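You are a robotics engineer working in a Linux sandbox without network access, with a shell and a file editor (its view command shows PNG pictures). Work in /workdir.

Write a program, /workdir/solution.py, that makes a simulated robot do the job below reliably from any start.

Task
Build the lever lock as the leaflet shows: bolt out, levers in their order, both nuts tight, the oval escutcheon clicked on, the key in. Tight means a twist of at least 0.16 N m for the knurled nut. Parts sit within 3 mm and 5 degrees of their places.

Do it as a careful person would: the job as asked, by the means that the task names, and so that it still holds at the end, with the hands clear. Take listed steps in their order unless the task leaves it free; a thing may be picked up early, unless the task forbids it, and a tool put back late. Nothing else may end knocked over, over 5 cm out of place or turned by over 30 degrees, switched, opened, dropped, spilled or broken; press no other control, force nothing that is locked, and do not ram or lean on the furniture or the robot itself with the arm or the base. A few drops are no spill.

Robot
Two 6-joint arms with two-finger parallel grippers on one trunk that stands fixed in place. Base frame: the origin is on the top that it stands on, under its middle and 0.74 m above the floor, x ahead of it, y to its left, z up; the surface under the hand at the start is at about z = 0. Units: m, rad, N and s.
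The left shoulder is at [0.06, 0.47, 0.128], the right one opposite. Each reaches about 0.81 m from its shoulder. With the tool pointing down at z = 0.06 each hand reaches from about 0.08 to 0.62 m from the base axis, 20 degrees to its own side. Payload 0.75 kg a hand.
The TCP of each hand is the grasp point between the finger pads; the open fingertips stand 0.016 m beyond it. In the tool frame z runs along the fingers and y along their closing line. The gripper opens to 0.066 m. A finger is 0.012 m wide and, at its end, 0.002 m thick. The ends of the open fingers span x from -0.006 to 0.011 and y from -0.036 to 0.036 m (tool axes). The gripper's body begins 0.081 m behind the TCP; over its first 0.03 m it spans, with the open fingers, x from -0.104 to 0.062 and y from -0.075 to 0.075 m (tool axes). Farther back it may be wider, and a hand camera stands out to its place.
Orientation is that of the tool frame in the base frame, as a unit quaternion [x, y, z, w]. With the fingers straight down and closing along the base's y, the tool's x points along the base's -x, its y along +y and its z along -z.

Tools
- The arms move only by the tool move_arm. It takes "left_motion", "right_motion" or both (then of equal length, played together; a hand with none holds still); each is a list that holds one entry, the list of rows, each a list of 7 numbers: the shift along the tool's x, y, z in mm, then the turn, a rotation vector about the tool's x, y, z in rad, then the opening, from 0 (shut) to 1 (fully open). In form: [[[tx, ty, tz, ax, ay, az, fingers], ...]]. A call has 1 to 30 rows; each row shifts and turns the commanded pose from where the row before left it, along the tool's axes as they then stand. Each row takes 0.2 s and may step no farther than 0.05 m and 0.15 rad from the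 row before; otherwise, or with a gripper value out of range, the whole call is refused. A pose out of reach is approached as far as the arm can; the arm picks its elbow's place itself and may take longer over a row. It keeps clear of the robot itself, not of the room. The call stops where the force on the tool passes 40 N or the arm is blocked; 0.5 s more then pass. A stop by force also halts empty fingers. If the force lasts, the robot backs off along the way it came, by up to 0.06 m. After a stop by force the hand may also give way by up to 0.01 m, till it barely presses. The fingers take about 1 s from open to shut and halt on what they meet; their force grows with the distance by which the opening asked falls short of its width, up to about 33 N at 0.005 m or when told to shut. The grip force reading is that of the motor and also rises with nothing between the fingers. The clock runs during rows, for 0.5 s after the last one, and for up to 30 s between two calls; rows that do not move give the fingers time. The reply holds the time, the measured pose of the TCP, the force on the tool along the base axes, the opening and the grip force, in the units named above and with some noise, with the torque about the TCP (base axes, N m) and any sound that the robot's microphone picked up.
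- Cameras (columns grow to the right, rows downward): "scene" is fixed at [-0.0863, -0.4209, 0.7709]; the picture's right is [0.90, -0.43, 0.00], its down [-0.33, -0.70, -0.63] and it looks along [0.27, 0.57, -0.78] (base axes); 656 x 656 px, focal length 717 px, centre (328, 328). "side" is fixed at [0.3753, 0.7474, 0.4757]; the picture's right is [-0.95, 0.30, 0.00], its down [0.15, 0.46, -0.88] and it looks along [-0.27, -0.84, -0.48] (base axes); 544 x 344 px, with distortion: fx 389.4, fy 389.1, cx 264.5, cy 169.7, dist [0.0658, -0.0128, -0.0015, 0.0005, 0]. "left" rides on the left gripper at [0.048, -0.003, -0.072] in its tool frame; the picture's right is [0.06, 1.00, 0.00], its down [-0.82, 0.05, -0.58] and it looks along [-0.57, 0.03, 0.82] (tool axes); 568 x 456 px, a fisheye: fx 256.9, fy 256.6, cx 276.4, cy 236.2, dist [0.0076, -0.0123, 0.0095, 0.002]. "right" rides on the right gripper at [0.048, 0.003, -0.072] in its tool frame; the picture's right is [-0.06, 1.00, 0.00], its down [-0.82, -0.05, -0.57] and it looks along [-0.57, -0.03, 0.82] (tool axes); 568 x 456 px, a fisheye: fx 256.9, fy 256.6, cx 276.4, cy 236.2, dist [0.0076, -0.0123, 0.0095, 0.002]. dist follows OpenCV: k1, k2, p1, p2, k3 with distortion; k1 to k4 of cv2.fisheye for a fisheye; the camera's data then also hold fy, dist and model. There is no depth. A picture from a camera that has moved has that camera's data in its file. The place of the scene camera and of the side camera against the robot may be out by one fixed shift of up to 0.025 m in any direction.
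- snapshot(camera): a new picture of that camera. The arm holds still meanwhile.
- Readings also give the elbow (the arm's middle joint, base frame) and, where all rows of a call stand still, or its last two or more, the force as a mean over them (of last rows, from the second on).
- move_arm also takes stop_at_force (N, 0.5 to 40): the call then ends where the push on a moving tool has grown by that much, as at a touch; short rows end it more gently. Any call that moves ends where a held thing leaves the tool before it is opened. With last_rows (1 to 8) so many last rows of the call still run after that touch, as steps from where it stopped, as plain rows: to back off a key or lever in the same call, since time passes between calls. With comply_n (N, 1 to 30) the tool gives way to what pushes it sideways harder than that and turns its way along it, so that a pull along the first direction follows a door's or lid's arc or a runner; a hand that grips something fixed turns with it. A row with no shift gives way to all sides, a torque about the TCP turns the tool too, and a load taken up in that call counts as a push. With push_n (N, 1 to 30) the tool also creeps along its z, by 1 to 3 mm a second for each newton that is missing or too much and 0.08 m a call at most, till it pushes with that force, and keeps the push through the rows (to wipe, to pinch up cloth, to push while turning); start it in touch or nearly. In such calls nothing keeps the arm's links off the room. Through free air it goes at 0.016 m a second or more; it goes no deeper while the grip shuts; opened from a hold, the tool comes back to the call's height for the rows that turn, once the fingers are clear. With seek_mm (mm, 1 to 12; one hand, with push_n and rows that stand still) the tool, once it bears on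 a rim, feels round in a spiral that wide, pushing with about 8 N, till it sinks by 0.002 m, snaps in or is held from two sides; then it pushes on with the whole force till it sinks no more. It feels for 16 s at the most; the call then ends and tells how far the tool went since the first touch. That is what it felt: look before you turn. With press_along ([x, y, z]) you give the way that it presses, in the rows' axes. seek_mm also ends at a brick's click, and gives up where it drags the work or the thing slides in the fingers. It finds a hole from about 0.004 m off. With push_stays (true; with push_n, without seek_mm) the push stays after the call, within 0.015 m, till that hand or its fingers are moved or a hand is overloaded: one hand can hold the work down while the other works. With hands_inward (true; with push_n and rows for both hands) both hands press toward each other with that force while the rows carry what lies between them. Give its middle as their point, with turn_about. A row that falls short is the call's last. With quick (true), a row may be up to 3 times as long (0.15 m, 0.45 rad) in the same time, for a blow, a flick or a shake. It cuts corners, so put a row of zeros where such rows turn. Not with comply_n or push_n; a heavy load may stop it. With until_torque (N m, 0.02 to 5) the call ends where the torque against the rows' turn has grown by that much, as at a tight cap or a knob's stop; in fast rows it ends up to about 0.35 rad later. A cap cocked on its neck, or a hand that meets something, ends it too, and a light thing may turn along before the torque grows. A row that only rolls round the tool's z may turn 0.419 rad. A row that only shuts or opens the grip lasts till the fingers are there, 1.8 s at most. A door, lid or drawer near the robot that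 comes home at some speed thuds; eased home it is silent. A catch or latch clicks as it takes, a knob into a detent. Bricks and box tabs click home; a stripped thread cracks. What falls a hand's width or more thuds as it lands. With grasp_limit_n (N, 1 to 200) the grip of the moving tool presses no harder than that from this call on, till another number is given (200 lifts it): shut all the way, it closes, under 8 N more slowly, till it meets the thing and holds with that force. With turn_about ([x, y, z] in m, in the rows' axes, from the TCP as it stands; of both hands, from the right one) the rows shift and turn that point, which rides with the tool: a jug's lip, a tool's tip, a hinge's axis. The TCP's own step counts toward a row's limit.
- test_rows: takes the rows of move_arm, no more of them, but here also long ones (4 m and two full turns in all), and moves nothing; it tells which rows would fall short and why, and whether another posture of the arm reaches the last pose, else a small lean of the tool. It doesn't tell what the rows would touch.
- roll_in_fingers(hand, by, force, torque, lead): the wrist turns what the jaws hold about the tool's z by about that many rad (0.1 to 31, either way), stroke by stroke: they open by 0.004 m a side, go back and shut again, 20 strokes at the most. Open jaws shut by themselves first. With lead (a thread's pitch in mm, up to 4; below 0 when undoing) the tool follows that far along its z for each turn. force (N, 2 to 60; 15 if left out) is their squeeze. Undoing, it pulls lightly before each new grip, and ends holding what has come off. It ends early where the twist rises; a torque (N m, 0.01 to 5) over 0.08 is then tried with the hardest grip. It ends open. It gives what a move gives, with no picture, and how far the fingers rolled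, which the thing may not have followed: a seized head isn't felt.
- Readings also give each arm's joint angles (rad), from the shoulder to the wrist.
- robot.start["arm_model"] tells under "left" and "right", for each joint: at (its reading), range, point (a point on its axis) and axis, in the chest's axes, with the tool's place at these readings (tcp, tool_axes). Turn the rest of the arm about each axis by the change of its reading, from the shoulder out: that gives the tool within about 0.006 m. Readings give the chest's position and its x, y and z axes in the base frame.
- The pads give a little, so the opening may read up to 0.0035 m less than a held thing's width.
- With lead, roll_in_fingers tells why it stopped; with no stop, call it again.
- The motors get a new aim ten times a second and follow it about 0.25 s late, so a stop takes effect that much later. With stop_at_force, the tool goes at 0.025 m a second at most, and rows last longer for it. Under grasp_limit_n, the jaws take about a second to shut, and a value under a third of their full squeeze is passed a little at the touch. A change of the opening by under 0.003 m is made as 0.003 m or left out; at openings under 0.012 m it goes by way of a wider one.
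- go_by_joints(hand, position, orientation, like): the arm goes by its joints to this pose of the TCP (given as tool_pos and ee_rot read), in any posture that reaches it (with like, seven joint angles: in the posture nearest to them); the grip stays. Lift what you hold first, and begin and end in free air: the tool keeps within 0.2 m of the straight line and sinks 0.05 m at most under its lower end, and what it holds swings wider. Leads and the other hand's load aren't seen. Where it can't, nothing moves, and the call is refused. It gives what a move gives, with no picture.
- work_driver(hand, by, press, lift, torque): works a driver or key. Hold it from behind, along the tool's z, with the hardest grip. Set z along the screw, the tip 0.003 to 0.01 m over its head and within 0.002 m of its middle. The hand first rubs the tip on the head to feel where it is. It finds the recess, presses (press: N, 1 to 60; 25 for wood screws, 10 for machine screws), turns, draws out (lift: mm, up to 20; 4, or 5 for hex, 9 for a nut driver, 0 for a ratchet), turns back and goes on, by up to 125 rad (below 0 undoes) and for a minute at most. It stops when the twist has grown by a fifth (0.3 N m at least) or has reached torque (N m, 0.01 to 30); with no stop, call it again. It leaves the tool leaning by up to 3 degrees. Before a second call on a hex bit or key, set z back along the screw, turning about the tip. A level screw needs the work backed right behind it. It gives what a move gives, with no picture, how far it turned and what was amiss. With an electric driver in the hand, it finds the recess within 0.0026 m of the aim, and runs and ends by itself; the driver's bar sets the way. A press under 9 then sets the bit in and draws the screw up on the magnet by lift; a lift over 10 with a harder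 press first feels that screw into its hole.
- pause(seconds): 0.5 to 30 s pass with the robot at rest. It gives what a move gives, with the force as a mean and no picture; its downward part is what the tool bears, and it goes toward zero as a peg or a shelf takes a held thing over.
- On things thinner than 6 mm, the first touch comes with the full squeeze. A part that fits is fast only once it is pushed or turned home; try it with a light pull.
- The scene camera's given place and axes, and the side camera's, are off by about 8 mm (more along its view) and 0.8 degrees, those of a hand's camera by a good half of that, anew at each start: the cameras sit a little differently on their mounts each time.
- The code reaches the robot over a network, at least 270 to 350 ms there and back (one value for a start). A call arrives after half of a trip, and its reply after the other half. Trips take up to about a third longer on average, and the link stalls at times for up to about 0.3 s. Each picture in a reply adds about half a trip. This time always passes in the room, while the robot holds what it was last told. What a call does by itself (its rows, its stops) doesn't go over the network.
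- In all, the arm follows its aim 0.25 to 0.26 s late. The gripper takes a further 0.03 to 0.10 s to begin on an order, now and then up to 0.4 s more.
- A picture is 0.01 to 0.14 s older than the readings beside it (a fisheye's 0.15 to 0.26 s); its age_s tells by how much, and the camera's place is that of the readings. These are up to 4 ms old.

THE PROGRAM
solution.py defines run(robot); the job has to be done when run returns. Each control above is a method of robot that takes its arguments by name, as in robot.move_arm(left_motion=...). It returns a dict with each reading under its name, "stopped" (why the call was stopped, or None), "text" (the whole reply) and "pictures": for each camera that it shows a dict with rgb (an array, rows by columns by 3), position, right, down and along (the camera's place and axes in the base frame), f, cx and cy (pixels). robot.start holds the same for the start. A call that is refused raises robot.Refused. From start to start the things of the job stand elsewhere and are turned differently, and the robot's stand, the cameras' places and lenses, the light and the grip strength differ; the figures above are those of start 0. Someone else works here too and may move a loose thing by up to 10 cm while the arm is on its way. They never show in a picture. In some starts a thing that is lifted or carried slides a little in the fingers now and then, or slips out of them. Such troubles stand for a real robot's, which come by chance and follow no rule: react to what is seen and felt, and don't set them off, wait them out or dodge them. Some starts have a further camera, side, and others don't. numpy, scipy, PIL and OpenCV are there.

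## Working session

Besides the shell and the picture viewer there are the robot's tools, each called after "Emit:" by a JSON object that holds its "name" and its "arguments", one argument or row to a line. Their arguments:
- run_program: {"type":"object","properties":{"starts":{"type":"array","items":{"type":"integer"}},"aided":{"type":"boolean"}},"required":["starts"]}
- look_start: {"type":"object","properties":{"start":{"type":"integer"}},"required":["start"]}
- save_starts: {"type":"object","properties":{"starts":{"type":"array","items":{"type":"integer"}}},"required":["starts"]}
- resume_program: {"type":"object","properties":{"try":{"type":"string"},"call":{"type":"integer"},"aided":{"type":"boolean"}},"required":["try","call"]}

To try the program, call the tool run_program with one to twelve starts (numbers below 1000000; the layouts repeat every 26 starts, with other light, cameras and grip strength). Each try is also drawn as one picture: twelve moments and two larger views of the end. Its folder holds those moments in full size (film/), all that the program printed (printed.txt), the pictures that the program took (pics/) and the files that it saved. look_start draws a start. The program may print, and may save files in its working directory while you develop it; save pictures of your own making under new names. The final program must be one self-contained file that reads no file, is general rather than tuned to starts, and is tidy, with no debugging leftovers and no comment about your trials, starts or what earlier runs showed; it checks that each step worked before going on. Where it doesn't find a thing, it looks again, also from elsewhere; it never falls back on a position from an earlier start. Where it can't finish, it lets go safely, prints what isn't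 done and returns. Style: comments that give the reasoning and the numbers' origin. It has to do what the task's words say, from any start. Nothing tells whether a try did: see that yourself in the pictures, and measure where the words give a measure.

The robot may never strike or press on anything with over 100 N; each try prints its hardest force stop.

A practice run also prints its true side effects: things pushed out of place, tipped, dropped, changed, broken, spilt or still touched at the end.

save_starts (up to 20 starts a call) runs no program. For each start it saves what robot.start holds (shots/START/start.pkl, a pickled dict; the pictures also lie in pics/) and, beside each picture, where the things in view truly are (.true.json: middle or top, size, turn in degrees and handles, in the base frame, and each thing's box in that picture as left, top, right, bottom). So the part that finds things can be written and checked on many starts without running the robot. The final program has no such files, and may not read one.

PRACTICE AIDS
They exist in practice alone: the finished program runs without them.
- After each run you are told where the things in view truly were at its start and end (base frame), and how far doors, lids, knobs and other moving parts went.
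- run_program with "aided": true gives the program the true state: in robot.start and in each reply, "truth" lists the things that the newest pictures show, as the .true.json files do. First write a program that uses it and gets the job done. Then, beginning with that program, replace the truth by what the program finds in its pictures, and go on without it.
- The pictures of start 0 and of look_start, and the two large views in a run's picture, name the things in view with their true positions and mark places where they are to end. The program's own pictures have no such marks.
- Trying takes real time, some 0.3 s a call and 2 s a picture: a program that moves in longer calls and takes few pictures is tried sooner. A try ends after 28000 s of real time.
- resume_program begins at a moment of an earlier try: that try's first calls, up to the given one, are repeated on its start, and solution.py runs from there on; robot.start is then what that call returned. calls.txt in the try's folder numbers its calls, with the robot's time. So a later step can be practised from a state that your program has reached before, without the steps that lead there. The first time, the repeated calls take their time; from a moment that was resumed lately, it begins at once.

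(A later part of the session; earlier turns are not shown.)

```bash
cd /workdir && cat src/e_parts.py src/g_relief.py
```

```text
# --------------------------------------------------------------------------------------
# The kit, measured in close hand pictures. The world frame has its origin under the middle
# of the case, on the board; the bolt shoots along +y. Each part's own axes are those of the
# world once it is in its place.
# --------------------------------------------------------------------------------------

TABLE = -12.0                       # the board is 12 mm thick
BOARD = (-141, 129, -300, 300)
FLOOR, RIM = 3.0, 23.0              # heights of the case's floor and of its walls
PIVOT, KEYHOLE, BOSS = (22, -34), (-10, 8), (-16.5, 7.9)
STUDS = [(41, 49), (-34, -48)]
STUD_TOP, PIVOT_TOP = 36.0, 33.0
THREAD, PITCH = 5.5, 0.8            # a nut slides down its stud to this height, and is screwed from there
HOLDER = (-76, -250)                # the hole of the key's holder
PLATE, LEVER = 3.0, 2.5             # thickness of the bolt's plate and of a lever
CAP = 2.0                           # and of the cap's plate
LEAFLET = (193, 420, 265)           # how far it leans back, its width and its height


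def case_prisms():
    wall = [(35.6, 62), (48.5, 62), (50, 60.5), (50, -60.5), (48.5, -62), (-48.5, -62), (-50, -60.5), (-50, 60.5),
            (-48.5, 62), (8.4, 62), (8.4, 59), (-47, 59), (-47, -59), (47, -59), (47, 59), (35.6, 59)]
    prisms = [Prism(wall, FLOOR, RIM), Prism(rounded_box(-50, 50, -62, 62, 2), 0, FLOOR, rims=""),
              Prism(oval(*KEYHOLE, 5.8), FLOOR, 7, [oval(*KEYHOLE, 3)], rims="t"),
              Prism(oval(*PIVOT, 3), FLOOR, 30, rims=""), Prism(oval(*PIVOT, 1.8), 30, PIVOT_TOP, rims="t"),
              Prism(box(36.75, 38.5, -27.8, 7.8), FLOOR, 11.2, rims="tb")]
    for stud in STUDS:
        prisms += [Prism(oval(*stud, 4.1), FLOOR, RIM, rims="t"), Prism(oval(*stud, 2.5), RIM, STUD_TOP, rims="ts")]
    for side in (1, -1):            # the ward block's two pins, and the two ends of the comb's pocket
        prisms += [Prism(oval(-34, 8 + 18 * side, 2.35), FLOOR, 15.5, rims=""),
                   Prism(oval(-34, 8 + 18 * side, 1.3), 15.5, 18, rims="t")]
        end = np.array([(47, 22.85), (38.5, 22.85), (38.5, 17.8), (36.75, 17.8), (36.75, 24.6), (47, 24.6)])
        prisms.append(Prism(end * (1, side) + (0, -10), FLOOR, 19))
    return prisms


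def fixture_prisms():
    """The case, the blocks that hold it, the key's holder and the board's label."""
    corner = np.array([(50, 48), (59, 48), (59, 71), (38, 71), (38, 62), (50, 62)])
    return case_prisms() + [Prism(corner * (a, b), 0, 9, rims="") for a in (1, -1) for b in (1, -1)] + [
        Prism(box(-19, 15, -12, 12) + HOLDER, 0, 26, [box(-14.5, 3.2, -3.2, 3.2) + HOLDER], rims=""),
        Prism(box(-138, -123.5, 195.5, 293), -1, 0, rims="t", sparse=2)]


def board_prisms():
    """The board, two pegs, and the stands of the escutcheon and of the levers."""
    return [Prism(box(*BOARD), TABLE, 0, rims="tb", sparse=3), Prism(oval(-106, -135, 10, 22), 0, 10, rims=""),
            *(Prism(oval(x, -262, 2, corners=8), 0, 7, rims="") for x in (14, 75)),
            *(Prism(box(x - 6, x + 6, y - 4, y + 56), 0, 10, rims="") for x in (69, -6, -81) for y in (120, 225))]


class Grip:
    """The pads close along `axis` on a part that is `width` wide there, their tips 3 mm beyond
    `centre`. The hand may pitch about that axis, and stay up to `give` mm higher to keep
    clear. A grip that is not `final` only serves to turn the part over or to move it; one
    with a `cost` is a second choice. The tips keep `clear` mm off the ground; for a thin part
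    that is below zero, and they come down on the ground lightly."""

    def __init__(self, centre, axis, width, give, pitches=(0,), final=True, pad=PAD, cost=0, clear=0.7):
        self.width, self.give, self.final, self.cost, self.clear = width, give, final, cost, clear
        across = turn(Z, 90 * axis[0]) @ turn(X, 90 * axis[2]) @ turn(Y, 90 * axis[2])
        self.holds = [pose(centre) @ turn(axis, pitch) @ across @ turn(Z, yaw) @ DOWN @ shift(-pad, 0, 3 - TIP)
                      for pitch in pitches for yaw in (0, 180)]


ANY_PITCH, SOME_PITCH = np.arange(-180, 180, 7.5), np.arange(-50, 51, 10)


class Part:
    """`seat` is its place in the lock; it first meets the lock `entry` mm above that, and may be
    let go `drop` mm above it. It shows its `colour` round the point `mark`. `alike` are moves
    after which it is the same, `rests` the ways that it can lie on a flat top, and `falls` more
    such ways, which only a fall brings about. From its `brinks` it topples over upright."""

    def __init__(self, name, shape, colour, seat, grips, entry, drop, mark=None, alike=(), rests=(), falls=(), brinks=()):
        self.name, self.shape, self.colour, self.seat = name, shape, colour, seat
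        self.grips, self.entry, self.drop = grips, entry, drop
        self.mark = shape.middle if mark is None else np.array(mark, float)
        self.alike, self.usual_rests = [np.eye(4), *alike], [np.eye(4), *rests]
        self.falls, self.brinks = list(falls), list(brinks)
        self.close_up = shape       # its shape with all that shows while it is in the hand
        self.pose = None            # where it was seen last
        self.placed = False         # on or in the lock, though perhaps not yet fast
        self.upset = False          # something went wrong with it, so it may lie anyhow
        self.failures = []          # tool poses at which it could not be taken

    @property
    def rests(self):
        return self.usual_rests + self.falls * self.upset

    def lying(self, turned, spot, level):
        """Its pose when it is turned that way, with its mark over the spot, on a top at that level."""
        x, y, _ = carry(turned, self.mark)
        return shift(spot[0] - x, spot[1] - y, level - carry(turned, self.shape.corners)[:, 2].min()) @ turned

    def nearest_rest(self, T):
        """What is left of that pose once the nearest way of lying flat is taken out of it."""
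        return min((T @ alike @ inverse(rest) for rest in self.rests for alike in self.alike), key=tilt_of)

    def levelled(self, T):
        """That pose; if it is within 4 degrees of lying flat, it is made to lie quite flat."""
        left, middle = self.nearest_rest(T), pose(carry(T, self.shape.middle))
        return middle @ turn(np.cross(left[:3, 2], Z), tilt_of(left)) @ inverse(middle) @ T if tilt_of(left) < 4 else T

    def apart(self, A, B):
        """How far two poses of it differ: (mm, degrees)."""
        middle = pose(self.shape.middle)
        return min((gap(A @ alike @ middle, B @ middle) for alike in self.alike), key=lambda both: both[1])

    def is_seated(self, T, pinned=True):
        """Whether that pose is down in its place or, if it need not be `pinned` there, on top of it."""
        aside, high, askew = (1.8, 1.5, 4) if pinned else (6, 4, 12)
        middle = pose(self.shape.middle)
        offs = [as_step(inverse(self.seat @ alike @ middle) @ T @ middle) for alike in self.alike]
        return any(np.hypot(*off[:2]) < aside and off[2] < high and np.abs(off[3:5]).max() < askew
                   and (abs(off[5]) < askew or len(offs) > 2) for off in offs)

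    @property
    def middle(self):
        return carry(self.pose, self.shape.middle)


def brink(axis, end):
    """A thin part's pose when it is raised by 72 degrees about one of its ends."""
    return pose(end) @ turn(axis, 72) @ pose(-np.array(end))


def comb():
    # Six bright leaves, one for each lever, show on both sides and leave a dark strip below.
    # From afar they run together, and only their common outline is seen.
    body, corners = [Prism(box(-3.6, 3.6, -22, 22), 0, 19)], box(-20.3, 20.3, 3.1, 17.4)
    gaps = [((-20.3, z), (20.3, z)) for leaf in range(5) for z in np.array([4.7, 5.75]) + leaf * LEVER]
    outline, stripes = ([((3.85 * side, *a), (3.85 * side, *b), side * X) for side in (1, -1) for a, b in lines]
                        for lines in (list(zip(corners, np.roll(corners, 1, 0))), gaps))
    part = Part("spring comb", Shape(body, outline, 1.5), "blued", shift(42.75, -10, FLOOR),
                [Grip((-2.6, 0, 16), Y, 44, 1), Grip((0, 0, 10), Y, 44, 4.5, ANY_PITCH, False),
                 Grip((0, 0, 10), X, 7.7, 4, final=False), Grip((0, 0, 9.5), Z, 19, 2, (0, 180), False)],
                16, 4, alike=[turn(Z, 180)], rests=[turn(Y, 90)])
    part.close_up = Shape(body, outline + stripes, 1.5)
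    return part


def ward():
    half = np.array([(-6, 23), (-5, 24), (15, 24), (16, 23), (16, 13.2), (12.6, 11), (8.7, 4.2)])
    outline = np.vstack([half, half[::-1] * (1, -1)])
    shape = Shape([Prism(outline, 0, 16, [oval(0, y, 2.65, corners=16) for y in (18, -18)])], spacing=1.5)
    return Part("ward block", shape, "brass", shift(-34, 8, FLOOR),
                [Grip((4, 0, 10), Y, 48, 3), Grip((5, 0, 8), Y, 48, 4, ANY_PITCH, False),
                 *(Grip((5, y, 9), X, 22, 3, SOME_PITCH, False) for y in (18, -18))], 15, 2,
                rests=[turn(Y, 90), turn(Y, -90)])


def bolt():
    plate = [(13, -7.3), (13, 70), (-13, 70), (-13, 46), (-8, 46), (-8, 37.3), (-13, 37.3), (-13, -7.3)]
    shape = Shape([Prism(plate, 0, 4, [box(-3.5, 3.5, -3.8, 14.8)], rims="t"), Prism(box(-13, 13, 70, 110), 0, 18),
                   Prism(box(-2, 2, 46, 50), 4, 25.5, rims="ts")], spacing=1.5)
    return Part("bolt", shape, "brass", shift(*PIVOT, FLOOR),
                [Grip((0, 90, 11), Y, 40, 3), Grip((0, 105, 12), X, 26, 2),
                 Grip((0, 90, 9), Y, 40, 3, ANY_PITCH, False), Grip((0, 85, 9), X, 26, 4, SOME_PITCH, False)],
                PIVOT_TOP - FLOOR, 2, (0, 90, 8), rests=[turn(Y, 90), turn(Y, -90)], falls=[turn(X, 172)])


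def lever(colour, level, belly, slot):
    """The levers differ in how far their belly stands out and in where the gate's slot is."""
    outline = [(14, 20), (14, 61), (-12, 61), (-belly, 56), (2.9 - belly, 42), (-belly, 28), (-12, 20),
               (-9.1, -4), (-4, -9), (4, -9), (10, -4)]
    gate = [(side * x + (slot if x < 2 else 0), y) for side in (1, -1) for x, y in
            [(4.3, 33.1), (4.3, 38.8), (1.6, 38.8), (1.6, 45.1), (4.3, 45.1), (4.3, 51)][::side]]
    shape = Shape([Prism(outline, 0, LEVER, [oval(0, 0, 3.3), gate], rims="f")],
                  [((14, 27.8, z), (-belly, 27.8, z), out) for z, out in ((LEVER, Z), (0, -Z))], 1.5)
    height = FLOOR + PLATE + level * LEVER
    # The fingers have the most room in the case at its head. Near its shoulder, though, an arm
    # can only get at the other end. It may drop the last bit once it is on the bolt's stump.
    places = [((14 - belly) / 2, 57.5, 14 + belly, 0), ((14 - belly) / 2, 25, 14 + belly, 4), (0.7, 2, 22, 7)]
    grips = [Grip((x, y, -0.5), X, width, 4, SOME_PITCH[1:-1], cost=cost, clear=-1.2) for x, y, width, cost in places]
    grips += [Grip((x, y, 1.2), X, width, 4, ANY_PITCH, False, clear=-1.2) for x, y, width, _ in places[::2]]
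    return Part(colour + " lever", shape, colour, shift(*PIVOT, height), grips, PIVOT_TOP - height, min(26 - height, 10),
                (0, 13, LEVER), falls=[turn(X, 180)], brinks=[brink(X, (0, -9, 0)), brink(-X, (0, 61, 0))])


def cap():
    a = np.radians(np.linspace(-140, 140, 17))
    keyhole = np.vstack([3.1 * np.c_[np.cos(a), np.sin(a)], [(-2.6, 1.85), (-14.8, 1.85), (-14.8, -1.85), (-2.6, -1.85)]])
    holes = [oval(*stud, 2.9) for stud in STUDS] + [oval(*PIVOT, 3.7), box(18.6, 25.5, -1.9, 17.9)]
    shape = Shape([Prism(rounded_box(-50, 50, -62, 62, 3), 0, CAP, holes, rims="t"),
                   Prism(oval(*BOSS, 31.4, 18.9, 32), CAP, 13, [keyhole + KEYHOLE]),
                   Prism(oval(*BOSS, 31.4, 18.9, 32), 13, 15, [oval(*BOSS, 29, 17.2, 32)], rims="t")])
    return Part("cap", shape, "steel", shift(z=RIM), [Grip((*BOSS, 8), Y, 40, 3)], STUD_TOP - RIM, 1, (0, 0, CAP))


def nut(stud):
    hole = [oval(0, 0, 2.7, corners=16)]
    shape = Shape([Prism(oval(0, 0, 11.7), 5, 14, hole), Prism(oval(0, 0, 5.5, corners=16), 0, 5, hole)], spacing=1.5)
    # The final grip has the nut on the tool's own axis, about which the wrist will turn it.
    return Part("nut", shape, "brass", shift(*stud, RIM + CAP),
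                [Grip((0, 0, 9.5), Y, 23.4, 1.5, pad=0), Grip((0, 0, 9.5), Y, 23.4, 3, ANY_PITCH, False),
                 Grip((0, 0, 7), Z, 14, 2, final=False)],
                STUD_TOP - RIM - CAP, 0, alike=[turn(Z, a) for a in range(15, 360, 15)],
                rests=[turn(Y, 90), turn(Y, 180)], falls=[turn(Y, 39)])


def escutcheon():
    # A thin, shiny dome: only its rim and its slot show steadily. That the slot lies higher than
    # the rim is all that tells which way up it is.
    rim, top, slot = oval(0, 0, 28.2, 16.6, 32), oval(0, 0, 22, 11), rounded_box(-9.8, 9.8, -3.3, 3.3, 2.5)
    lines = [((*a, z), (*b, z), side * Z) for ring, z in ((rim, 1), (slot, 3.5))
             for a, b in zip(ring, np.roll(ring, 1, 0)) for side in (1, -1)]
    shape = Shape([Prism(rim, 0, 1, [top], rims=""), Prism(top, 3.4, 3.5, [slot], rims="")], lines, 1.5)
    grips = [Grip((0, 0, 1), Y, 33, 3, clear=-1.2), Grip((0, 0, 1), X, 56.4, 3, cost=4, clear=-1.2),
             Grip((0, 0, 1.5), Y, 33, 4, ANY_PITCH, False, clear=-1.2)]
    return Part("escutcheon", shape, "steel", shift(*BOSS, RIM + 13), grips, 2, 5, alike=[turn(Z, 180)],
                falls=[turn(X, 180)], brinks=[brink(Y, (28.2, 0, 0))])


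def key():
    shape = Shape([Prism(oval(0, 0, 2.65, corners=16), 0, 57, rims="bs"),
                   Prism(oval(0, 70, 14, corners=32), -1.9, 1.9, [oval(0, 70, 7.7)], turn(X, 90)),
                   Prism(box(-13.2, -2, -1.2, 1.2), 5.5, 17)], spacing=1.5)
    grip = Grip((0, 0, 70), X, 28, 5, ANY_PITCH)
    # From straight above, the hand's camera would see the ring alone and not where the tip is.
    grip.holds = [hold for hold in grip.holds if abs(carry(hold, (48, 0, -72))[1]) > 40]
    return Part("key", shape, "steel", shift(*KEYHOLE, FLOOR), [grip], RIM + 17.5 - FLOOR, 3, (0, 0, 60),
                rests=[turn(X, 90), turn(X, -90)])


def kit():
    """The parts in the order of the leaflet's steps."""
    levers = [("red", 19.0, -1.4), ("white", 13.2, 1.6), ("blue", 16.1, 0.1),
              ("black", 21.0, -2.4), ("green", 14.6, 0.8), ("purple", 17.6, -0.7)]
    return [comb(), ward(), bolt(), *(lever(colour, level, *cut) for level, (colour, *cut) in enumerate(levers)),
            cap(), *map(nut, STUDS), escutcheon(), key()]

# --------------------------------------------------------------------------------------
# Keeping clear: a map of heights, and points on the hand that have to stay above it
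# --------------------------------------------------------------------------------------

class Relief:
    """The height of everything on the table in 1 mm cells, also widened by some margins."""
    CORNER = np.array([-360, -640])
    CELLS = grid(np.arange(860), np.arange(1240), [0]).reshape(1240, 860, 3)[..., :2].astype(np.int16) + CORNER.astype(np.int16)

    def __init__(self, ground, things):
        heights = np.full(ground.shape, TABLE, np.float32)
        bodies = [(carry(T, prism.corners), prism, T) for shape, T in things for prism in shape.prisms]
        for corners, prism, T in sorted(bodies, key=lambda body: body[0][:, 2].max()):
            if tilt_of(T @ prism.frame) < 3:
                rings = [carry(T @ prism.frame, np.c_[ring, np.full(len(ring), prism.z1)])[:, :2] for ring in prism.rings]
            else:
                rings = [cv2.convexHull(corners[:, :2].astype(np.float32))[:, 0]]
            cv2.fillPoly(heights, [np.round(8 * (ring - self.CORNER)).astype(np.int32) for ring in rings],
                         float(corners[:, 2].max()), shift=3)
        self.maps = {0: np.maximum(heights, ground)}

    def under(self, points, margin):
        if margin not in self.maps:
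            self.maps[margin] = widen(self.maps[0], margin) if margin > 0 else -widen(-self.maps[0], -margin)
        cells = np.clip(np.round(points[:, :2] - self.CORNER).astype(int), 0, (859, 1239))
        return self.maps[margin][cells[:, 1], cells[:, 0]]

    def lowered(self, shape, T):
        """That pose, raised or lowered till the shape touches what is under it."""
        points = carry(T, shape.skin)
        return shift(z=(self.under(points, -2) - points[:, 2]).max()) @ T

    def settled(self, shape, T):
        """The same, but only as far as a picture may be mistaken about heights."""
        lowered = self.lowered(shape, T)
        return lowered if abs(lowered - T)[2, 3] < 3 else T

    def rise(self, tool, openings, margin=0, load=(), floor=TABLE):
        """How far the hand has to rise for its fingers, at all the openings, and for the points
        of its load to be just clear of what is within `margin` of them. The body keeps 4 mm."""
        near = carry(tool, np.vstack([side for opening in openings for side in both_fingers(FINGER, opening)]
                                     + [np.reshape(load, (-1, 3))]))
        far = carry(tool, BODY)
        return max((np.maximum(self.under(near, margin), floor) - near[:, 2]).max(), (self.under(far, 9) - far[:, 2]).max() + 4)


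def route(arm, target, relief, load=()):
    """Joint angles that take the hand up, over all that is on the way, and down to the target.
    If the hand's long side would sweep into something tall, the wrist rolls first or last,
    or the hand goes by way of the open space over the case."""
    goal = arm.solve(target, room=0.3)
    if goal is None:
        return None
    start, openings = arm.tool, (arm.opening, arm.fingers)
    low = min(start[2, 3], target[2, 3])
    for height in low + np.array([0, 10, 20, 35, 50, 75, 100, 140, 190]):
        up, down = (arm.line(shift(z=max(height - T[2, 3], 0)) @ T, q, 20) for T, q in ((start, arm.q), (target, goal)))
        if up is None or down is None:
            break
        a, b = up[-1], down[-1]
        vias = [[], [np.r_[b[:5], a[5]]], [np.r_[a[:5], b[5]]]]
        hub = arm.solve(shift(z=height) @ DOWN)
        if height > 100 and hub is not None:
            vias.append([np.r_[hub[:5], a[5]], np.r_[hub[:5], b[5]]])
        for via in vias:
            across = [q for c, d in zip([a] + via, via + [b])
                      for q in np.linspace(c, d, int(np.abs((d - c) * np.maximum(LEVERAGE, 130)).max() / 9) + 2)]
            tools = [arm.tool_at(q) for q in across]
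            if min(map(arm.clearance, across)) < min(arm.clearance(a), arm.clearance(b), 20) - 1:
                continue
            # Near its ends the way may be as tight as the ends themselves are. Far from them it
            # stays over any low part, in case that is not where it was seen.
            free = [min(gap(T, end)[0] + gap(T, end)[1] for end in (start, target)) for T in tools]
            if all(relief.rise(T, openings, 9 if room > 30 else 2, load, 20 if room > 60 else TABLE) < -min(8, room / 3)
                   for T, room in zip(tools, free)):
                return up + across + down[-2::-1] + [goal]
    return None
```

```bash
cd /workdir && cat src/k_planning.py src/m_handling.py
```

```text
# --------------------------------------------------------------------------------------
# Planning: how to take a part, and where to set it down if it has to be taken anew
# --------------------------------------------------------------------------------------

LOOK = 45                           # the hand looks at a part from this far above its grip
STEEPEST = 54                       # leaning more, the hand's camera would be on the table

# Places on the board and the table where a part may be set down if nothing else lies there.
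STAGES = [(-5, -105), (-10, -150), (20, -200), (90, -150), (90, -90), (90, -20), (90, 40), (-95, -60), (-95, 0),
          (-95, 60), (31, 190), (-44, 190), (60, -345), (-20, -345), (-175, 60), (60, 340)]


def upward(tool):
    """The way off a part: as straight up as the pads allow. One mm of height."""
    way = Z - tool[2, 1] * tool[:3, 1]
    return way / way[2]


def above(tool, height):
    return pose(height * upward(tool)) @ tool


def lean_of(tool):
    return 180 - tilt_of(tool)


def strain(arm, tool, height, opening=WIDEST):
    """A cost for the arm's posture at the tool's pose and that high over it; infinite out of reach."""
    q = arm.solve(tool, opening=opening)
    high = None if q is None else arm.solve(above(tool, height), q, opening=opening)
    if high is None or abs(high[5] - q[5]) > 1:
        return np.inf
    tight = 0.7 - high[2], 0.5 - q[4], abs(q[5]) - 2.8, (22 - arm.clearance(q, opening)) / 40
    return 10 * np.maximum(tight, 0).sum() + lean_of(tool) / 30


class Take:
    """A way to take a part: `hold` is the tool's pose in the frame of the part once that has
    been turned by `alike`. Unless it goes to its seat, it is let go at `put` and then lies at `ends`."""

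    def __init__(self, arm, grip, alike, hold, opening, cost):
        self.arm, self.grip, self.alike, self.hold, self.opening, self.cost = arm, grip, alike, hold, opening, cost
        self.put = self.ends = None


def takes(arm, part, at, relief, rest=None, steepest=STEEPEST):
    """The ways, best first, in which the arm can take the part at that pose without touching
    anything else, so that it can then be seated or, with `rest`, be set down that way."""
    found = []
    # A round part is taken with level pads; of its turns, every second one is enough.
    is_round = len(part.alike) > 2
    alikes = part.alike[::2] if is_round and abs(at[2, 2]) > 0.95 else part.alike
    for grip in (grip for grip in part.grips if grip.final or rest is not None):
        for hold in (hold for hold in grip.holds if lean_of(hold if rest is None else rest @ hold) < steepest):
            for alike in alikes:
                tool = at @ alike @ hold
                if lean_of(tool) > STEEPEST or abs(tool[2, 1]) > (0.14 if is_round else 0.6):
                    continue
                for spare in (16, 10, 5, 3):
                    openings = (grip.width - 2, min(grip.width + spare, WIDEST))
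                    rise = max(relief.rise(tool, openings, 1) + grip.clear, 0)
                    if rise <= grip.give:
                        tool = above(tool, rise)
                        cost = grip.cost + strain(arm, tool, LOOK, openings[1]) + 8 / spare + rise / 3
                        cost += 1.5 * (relief.rise(tool, openings, 4) > 0)
                        cost += 3 * sum(max(gap(tool, failed)) < 10 for failed in part.failures)
                        found.append(Take(arm, grip, alike, inverse(at @ alike) @ tool, openings[1], cost))
                        break
    return sorted((take for take in found if take.cost < np.inf), key=lambda take: take.cost)


def seating(arm, part, hold, width, relief):
    """The best (cost, seat, height of letting go) for a part that is held that way."""
    options = [(np.inf, part.seat, 0)]
    for alike in part.alike:
        tool = part.seat @ alike @ hold
        drop = max(relief.rise(tool, (width - 3, width + 3)) + 0.3, 0)
        if drop <= part.drop + 1 and lean_of(tool) < STEEPEST:
            # The nearer the camera is to the part's origin, its hole or tip, the better it guides.
            far = np.linalg.norm((hold @ arm.mount)[:3, 3])
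            options.append((strain(arm, tool, part.entry + 10) + drop / 3 + far / 15, part.seat @ alike, min(drop, part.drop)))
    return min(options, key=lambda option: option[0])


def setting(arm, put, hold, width, relief, most=5):
    """A cost for setting a part down at `put` that is held that way; it may drop `most` mm."""
    tool = put @ hold
    drop = max(relief.rise(tool, (width - 3, min(width + 10, WIDEST)), 3) + 0.3, 0)
    return strain(arm, tool, 25) + drop if drop < most else np.inf


def stages(part, rest, relief):
    """The poses at which the part can lie on bare, level ground with room round it."""
    for spot in STAGES:
        on_board = beyond_board(np.array(spot)) < 0
        level = 0 if on_board else TABLE
        for yaw in range(0, 360, 30):
            put = part.lying(turn(Z, yaw) @ rest, spot, level)
            corners = carry(put, part.shape.corners)
            if relief.under(corners, 12).max() <= level and (not on_board or beyond_board(corners).max() < -8):
                yield put


def plan_direct(scene, part, at, relief, tries=8):
    """The best way to take the part from that pose straight to its seat, or None. The case is
    on the left arm's side; but the key's holder may be so far off that the right arm does better."""
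    arms = scene.arms if part.name == "key" else [scene.left]
    options = [take for arm in arms for take in takes(arm, part, at, relief)[:tries]]
    for take in options:
        take.cost += seating(take.arm, part, take.hold, take.grip.width, relief)[0]
    return min((take for take in options if take.cost < np.inf), key=lambda take: take.cost, default=None)


def plan_staging(scene, part, rest, relief, brink=np.eye(4)):
    """The best way to set the part down in that rest, or on a brink from which it topples into
    it, at a place from which it can go on."""
    ready = tilt_of(rest) < 45 or part.name == "key"       # from there it is to go straight to its seat
    steepest = STEEPEST + tilt_of(brink) / 3                # on end, it keeps the hand farther from the table
    firsts = [take for arm in scene.arms for take in takes(arm, part, part.pose, relief, rest @ brink, steepest)[:5]]
    best, known = None, {}
    for put in stages(part, rest, relief) if firsts else ():
        cost, take = min(((take.cost + setting(take.arm, put @ brink, take.hold, take.grip.width, relief), take)
                          for take in firsts), key=lambda option: option[0])
        if cost >= (best[0] if best else np.inf):
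            continue
        # An upright round part is the same at any turn, so its place alone tells what can follow.
        key = np.round(put[:3, 3] if ready and len(part.alike) > 2 else put, 1).tobytes()
        if key not in known:
            nexts = [plan_direct(scene, part, put, relief, 1)] if ready else \
                    [take for arm in scene.arms for take in takes(arm, part, put, relief, np.eye(4))]
            known[key] = min((take.cost for take in nexts if take), default=np.inf)
        if cost + known[key] < (best[0] if best else np.inf):
            best = cost + known[key], take, put
    if best:
        _, take, put = best
        take.put, take.ends = put @ brink, put
        return take


def plan(scene, part):
    """The next take, or None. A part that cannot go straight to its seat, as it lies too far off
    or the wrong way, is first set down elsewhere; leaning from one side to the other in between,
    a hand turns it by up to a quarter turn. Where even that fails, it is moved as it lies."""
    relief = scene.relief(part)
    part.pose = relief.settled(part.shape, part.pose)
    take = plan_direct(scene, part, part.pose, relief)
    for rest in sorted(part.rests, key=tilt_of)[part.name == "key":]:      # the key cannot stand on its tip
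        for brink in [np.eye(4)] + part.brinks * (tilt_of(rest) < 1):
            take = take or plan_staging(scene, part, rest, relief, brink)
    return take

# --------------------------------------------------------------------------------------
# Handling
# --------------------------------------------------------------------------------------

# How far a part may be from where it is expected: mm along and degrees about x, y and z.
AT_REST = (5, 5, 2, 1.5, 1.5, 6)
JUST_SEEN = (1.5, 1.5, 1.5, 1, 1, 2)
ON_ITS_PINS = (0.5, 0.5, 4, 2, 2, 3)
ON_A_RIM = (3, 3, 1.5, 3, 3, 5)
IN_HAND = (1, 0.7, 1, 1, 2, 1.5)        # in the tool's axes, at the pads
SLID = (6, 1, 6, 3, 10, 3)


def slid_poses(view, shape, T, pads, others):
    """For each swing of a held part about the pads, the likeliest slide between them."""
    shifts = grid(np.arange(-7, 7.1, 0.7), [0], np.arange(-5, 9.1, 0.7)) @ pads[:3, :3].T
    for angle in (0, 3, -3, 6, -6, 10, -10, 14, -14, 19, -19, 24, -24, 30, -30):
        swung = pads @ turn(Y, angle) @ inverse(pads) @ T
        outline = index, pixels, _, weights = view.outline(shape, swung, others)
        if len(index):
            slides = view.project(carry(swung, shape.points[index]) + shifts[:, None]) - pixels
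            scores = view.matches(outline, slides, 1) / weights.sum() - 0.005 * np.linalg.norm(shifts, axis=1)
            yield pose(shifts[scores.argmax()]) @ swung


def check_hand(scene, arm):
    """Sees how the part sits in the fingers. It is taken to sit as before, unless it is seen
    clearly better once it has slid between the pads or swung about them."""
    part = arm.held
    if not arm.holds:
        raise Trouble("the %s slipped out of the fingers" % part.name)
    view, others = scene.look(arm), scene.things(part)
    pads, prior = arm.tool @ shift(PAD, 0, TIP - 3), arm.tool @ inverse(arm.anchor)
    firm, loose = (doubt(sigmas, inverse(prior) @ pads) for sigmas in (IN_HAND, SLID))
    part.pose = fit(part.shape, part.pose, [view], firm, prior=prior, others=others).pose
    if part.name == "key":          # its round bow rolls between the pads at a touch
        rolls = {a: shift(z=70) @ turn(Y, a) @ shift(z=-70) for a in range(-30, 31, 1)}
        roll = rolls[max(rolls, key=lambda a: view.evidence(part.shape, part.pose @ rolls[a], others) - abs(a))]
        arm.anchor, prior = inverse(roll) @ arm.anchor, prior @ roll
        part.pose = fit(part.shape, part.pose @ roll, [view], firm, prior=prior, others=others).pose
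    best = view.evidence(part.close_up, part.pose, others)
    best += 30 + 0.3 * max(best, 0)
    for T in slid_poses(view, part.close_up, prior, pads, others):
        T = fit(part.close_up, T, [view], loose, (2, 1.5), prior, others).pose
        mm, degrees = gap(pads, T @ inverse(prior) @ pads)
        evidence = view.evidence(part.close_up, T, others) - 3 * mm - 2 * degrees
        if evidence > best:
            best, part.pose, arm.anchor = evidence, T, inverse(T) @ arm.tool
    arm.hold = inverse(part.pose) @ arm.tool


def check_place(scene, arm, part, first):
    """Sees where exactly the part lies under the hand; gives by how much (mm, degrees) that differs."""
    view = scene.look(arm)
    found = scene.track(part, [view], part.pose, *((AT_REST, 24) if first else (JUST_SEEN, 8)))
    if first:
        rate(part, found, [Foreground(view, scene.ground())], scene.relief(part), scene.things(part))
    # From close by, the upright key mirrors what is round it, so that few of its edges show.
    if found.rating < PLAUSIBLE - 0.1 and found.support < (0.3 if in_holder(part, found.pose) else 0.55):
        raise Trouble("the %s is not where it was" % part.name)
    before, part.pose = part.pose, part.levelled(found.pose)
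    return part.apart(before, part.pose)


def pick(scene, part, take):
    arm = take.arm
    part.pose, arm.fingers = part.pose @ take.alike, take.opening
    for _ in range(3):
        scene.travel(arm, above(part.pose @ take.hold, LOOK))
        if max(check_place(scene, arm, part, True)) < 8:
            break
    arm.reach(above(part.pose @ take.hold, 12), 2.2)
    check_place(scene, arm, part, False)
    relief = scene.relief(part)
    rise = relief.rise(relief.settled(part.shape, part.pose) @ take.hold, (take.grip.width - 2, take.opening))
    tool = above(part.pose @ take.hold, np.clip(rise + take.grip.clear, 0, 2))
    if all(arm.reach(tool, within, stride=6) > within + 1.5 for within in (1.0, 1.5, 2.0)):
        raise Trouble("the fingers do not get down beside the " + part.name)
    # The pads will centre the part between them and turn it square to them.
    miss = as_step(inverse(part.pose @ take.hold) @ arm.tool)
    arm.grip(0)
    arm.held, arm.width = part, take.grip.width
    arm.hold = arm.anchor = take.hold @ as_pose(miss * (1, 0, 1, 0, 1, 0))
    if not arm.holds:
        raise Trouble("the grip missed the " + part.name)
    arm.reach(above(arm.tool, 40 if in_holder(part, part.pose) else 20), stride=8)
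    check_hand(scene, arm)
    arm.anchor = arm.hold


def withdraw(scene, arm, height=35):
    """Takes the empty hand straight up."""
    arm.held, target = None, above(arm.tool, height)
    arm.reach(target if arm.line(target) else above(arm.tool, height / 2), 5, stride=10)


def let_go(scene, arm, spare):
    scene.carry_along(arm)
    arm.grip(arm.width + spare)
    withdraw(scene, arm)
    arm.grip(WIDEST)


def set_down(scene, arm, put):
    part = arm.held
    scene.travel(arm, above(put @ arm.hold, 12))
    check_hand(scene, arm)
    tool = put @ arm.hold
    arm.reach(above(tool, 5), 1.5)
    arm.reach(above(tool, max(scene.relief(part).rise(tool, (arm.width - 3, arm.width + 10)), -1)), stride=3, touching=True)
    let_go(scene, arm, 10)
    part.pose = put


def fetch(scene, part):
    """Gets the part into a hand, held so that it can be seated; gives that arm, or None if the
    part has fallen into its place."""
    for _ in range(7):
        # The first pictures, from afar, are only trusted for a part that can lie but one way.
        sure = not part.upset and part.pose is not None and (len(part.rests) == 1 or in_holder(part, part.pose))
        take = plan(scene, part) if sure else None
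        if take is None:
            find(scene, part)
            if part.is_seated(part.pose, part.name != "escutcheon"):
                return None
            take = plan(scene, part)
        if take is None:
            raise Trouble("no way to take the " + part.name)
        part.failures.append(part.pose @ take.alike @ take.hold)
        pick(scene, part, take)
        part.failures.pop()
        if take.put is None:
            return take.arm
        set_down(scene, take.arm, take.put)
        part.pose = take.ends
    raise Trouble("the %s does not come to lie upright" % part.name)


def wiggle(arm, seat, hold, radius):
    """Rubs a part over its seat, at the height at which it is held up and with a light push, in
    circles that grow and shrink, so that it finds its way in."""
    # Levelling a tilted part must not press it down; and a push far from the pads would tip it.
    level, path = shift(z=max((arm.tool - seat @ hold)[2, 3], (arm.tool @ inverse(hold) - seat)[2, 3])) @ seat, []
    newtons = 2 if np.hypot(*carry(hold, (PAD, 0, TIP))[:2]) > 40 else 4
    for a in np.linspace(0, 10 * np.pi, 51):
        size = radius * np.sin(a / 10)
        at = level @ shift(size * np.cos(a), size * np.sin(a)) @ turn(Z, 0.7 * size * np.sin(0.6 * a))
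        path.append(arm.solve(at @ hold, arm.q, 0.1))
    if all(q is not None for q in path):
        arm.follow(np.array(path) + arm.push(newtons), stride=radius, touching=True)


def align(scene, arm, hover):
    """Brings the held part to the pose over its seat, as exactly as friction allows."""
    for _ in range(3):
        arm.reach(hover @ arm.hold, 0.8)
        check_hand(scene, arm)
        off = as_step(inverse(hover) @ arm.held.pose)
        if np.hypot(*off[:2]) < 0.9 and np.abs(off[3:]).max() < 1:
            return


def sink(scene, arm, seat, height):
    """Lowers the held part to that height over its seat; tells whether it got there."""
    part, aim = arm.held, shift(z=height) @ seat
    for radius in (0,) if part.name == "key" else (0, 1.4, 2.4):      # rubbing would only lever the key round
        if radius:
            wiggle(arm, seat, arm.hold, radius)
        arm.reach(aim @ arm.hold, stride=4, touching=True)
        check_hand(scene, arm)
        off = as_step(inverse(aim) @ part.pose)
        if off[2] < 1.5 and np.hypot(*off[3:5]) < 3:
            return True
    return False


def lead_in(scene, arm):
    """Takes the held part over its pins or into its hole, down to where it is let go."""
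    part = arm.held
    for _ in range(8 if part.name == "key" else 5):
        cost, seat, drop = seating(arm, part, arm.hold, arm.width, scene.relief(part))
        if cost == np.inf:
            raise Trouble("the %s cannot be seated as it is held" % part.name)
        hover = shift(z=part.entry + 3) @ seat
        if part.name == "cap":      # it will hide the case, so the hand takes its bearings beside it
            scene.travel(arm, shift(0, -50, 5) @ hover @ arm.hold)
            scene.look(arm)
        if max(gap(part.pose, hover)) > 8:
            scene.travel(arm, shift(z=5) @ hover @ arm.hold)
            check_hand(scene, arm)
        align(scene, arm, hover)
        if part.name == "nut":      # it only goes as far as the thread's start
            drop = THREAD
        heights = [h for h in (part.entry - 7, part.entry - 16) if h > drop + 3] + [drop]
        if all(sink(scene, arm, seat, height) for height in heights):
            return seat, drop
        arm.reach(shift(z=hover[2, 3] - part.pose[2, 3]) @ arm.tool, 3, stride=6)
        check_hand(scene, arm)
    raise Trouble("the %s does not go in" % part.name)


def get_rid_of(scene, arm):
    """Sets the held part down: the key into its holder if it can, anything else on a free place,
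    as nearly flat as the hand can lay it, or in the last resort right where it is."""
    part, relief = arm.held, scene.relief(arm.held)
    if part.name == "key" and strain(arm, shift(*HOLDER) @ arm.hold, 40) < np.inf:
        scene.travel(arm, shift(*HOLDER, 36) @ arm.hold)
        for _ in range(4):
            align(scene, arm, shift(*HOLDER, 30))
            if sink(scene, arm, shift(*HOLDER), 20) and sink(scene, arm, shift(*HOLDER), 2):
                return let_go(scene, arm, 12)
            arm.reach(above(arm.tool, 10), 3)
    turned = pose(axes=part.pose[:3, :3])
    options = [(setting(arm, put, arm.hold, arm.width, relief, 15) + gap(put, part.pose)[1] / 30 + extra, put)
               for rest, extra in [(rest, 0) for rest in part.rests[part.name == "key":]] + [(turned, 8)]
               for put in stages(part, rest, relief)]
    for cost, put in sorted(options, key=lambda option: option[0])[:20:4]:
        with contextlib.suppress(NoWay):
            if cost < np.inf:
                return set_down(scene, arm, put)
    arm.reach(relief.lowered(part.shape, part.pose) @ arm.hold, stride=4, touching=True)
    let_go(scene, arm, 10)


def put_away(scene, arm):
    """After trouble: frees the hand, and sets down what it still holds."""
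    part = arm.held
    scene.carry_along(arm)
    if arm.holds:
        arm.reach(above(arm.tool, max(RIM + 20 - carry(part.pose, part.shape.corners)[:, 2].min(), 1)), 5, stride=8)
        check_hand(scene, arm)
        get_rid_of(scene, arm)
    elif arm not in scene.parked:
        if part:                    # it will have fallen straight down
            part.pose = scene.relief(part).lowered(part.shape, part.pose)
        arm.held = None
        arm.grip(max(arm.opening + 4, arm.fingers))
        if arm.tool[2, 3] < 65:
            withdraw(scene, arm, 70 - arm.tool[2, 3])
```

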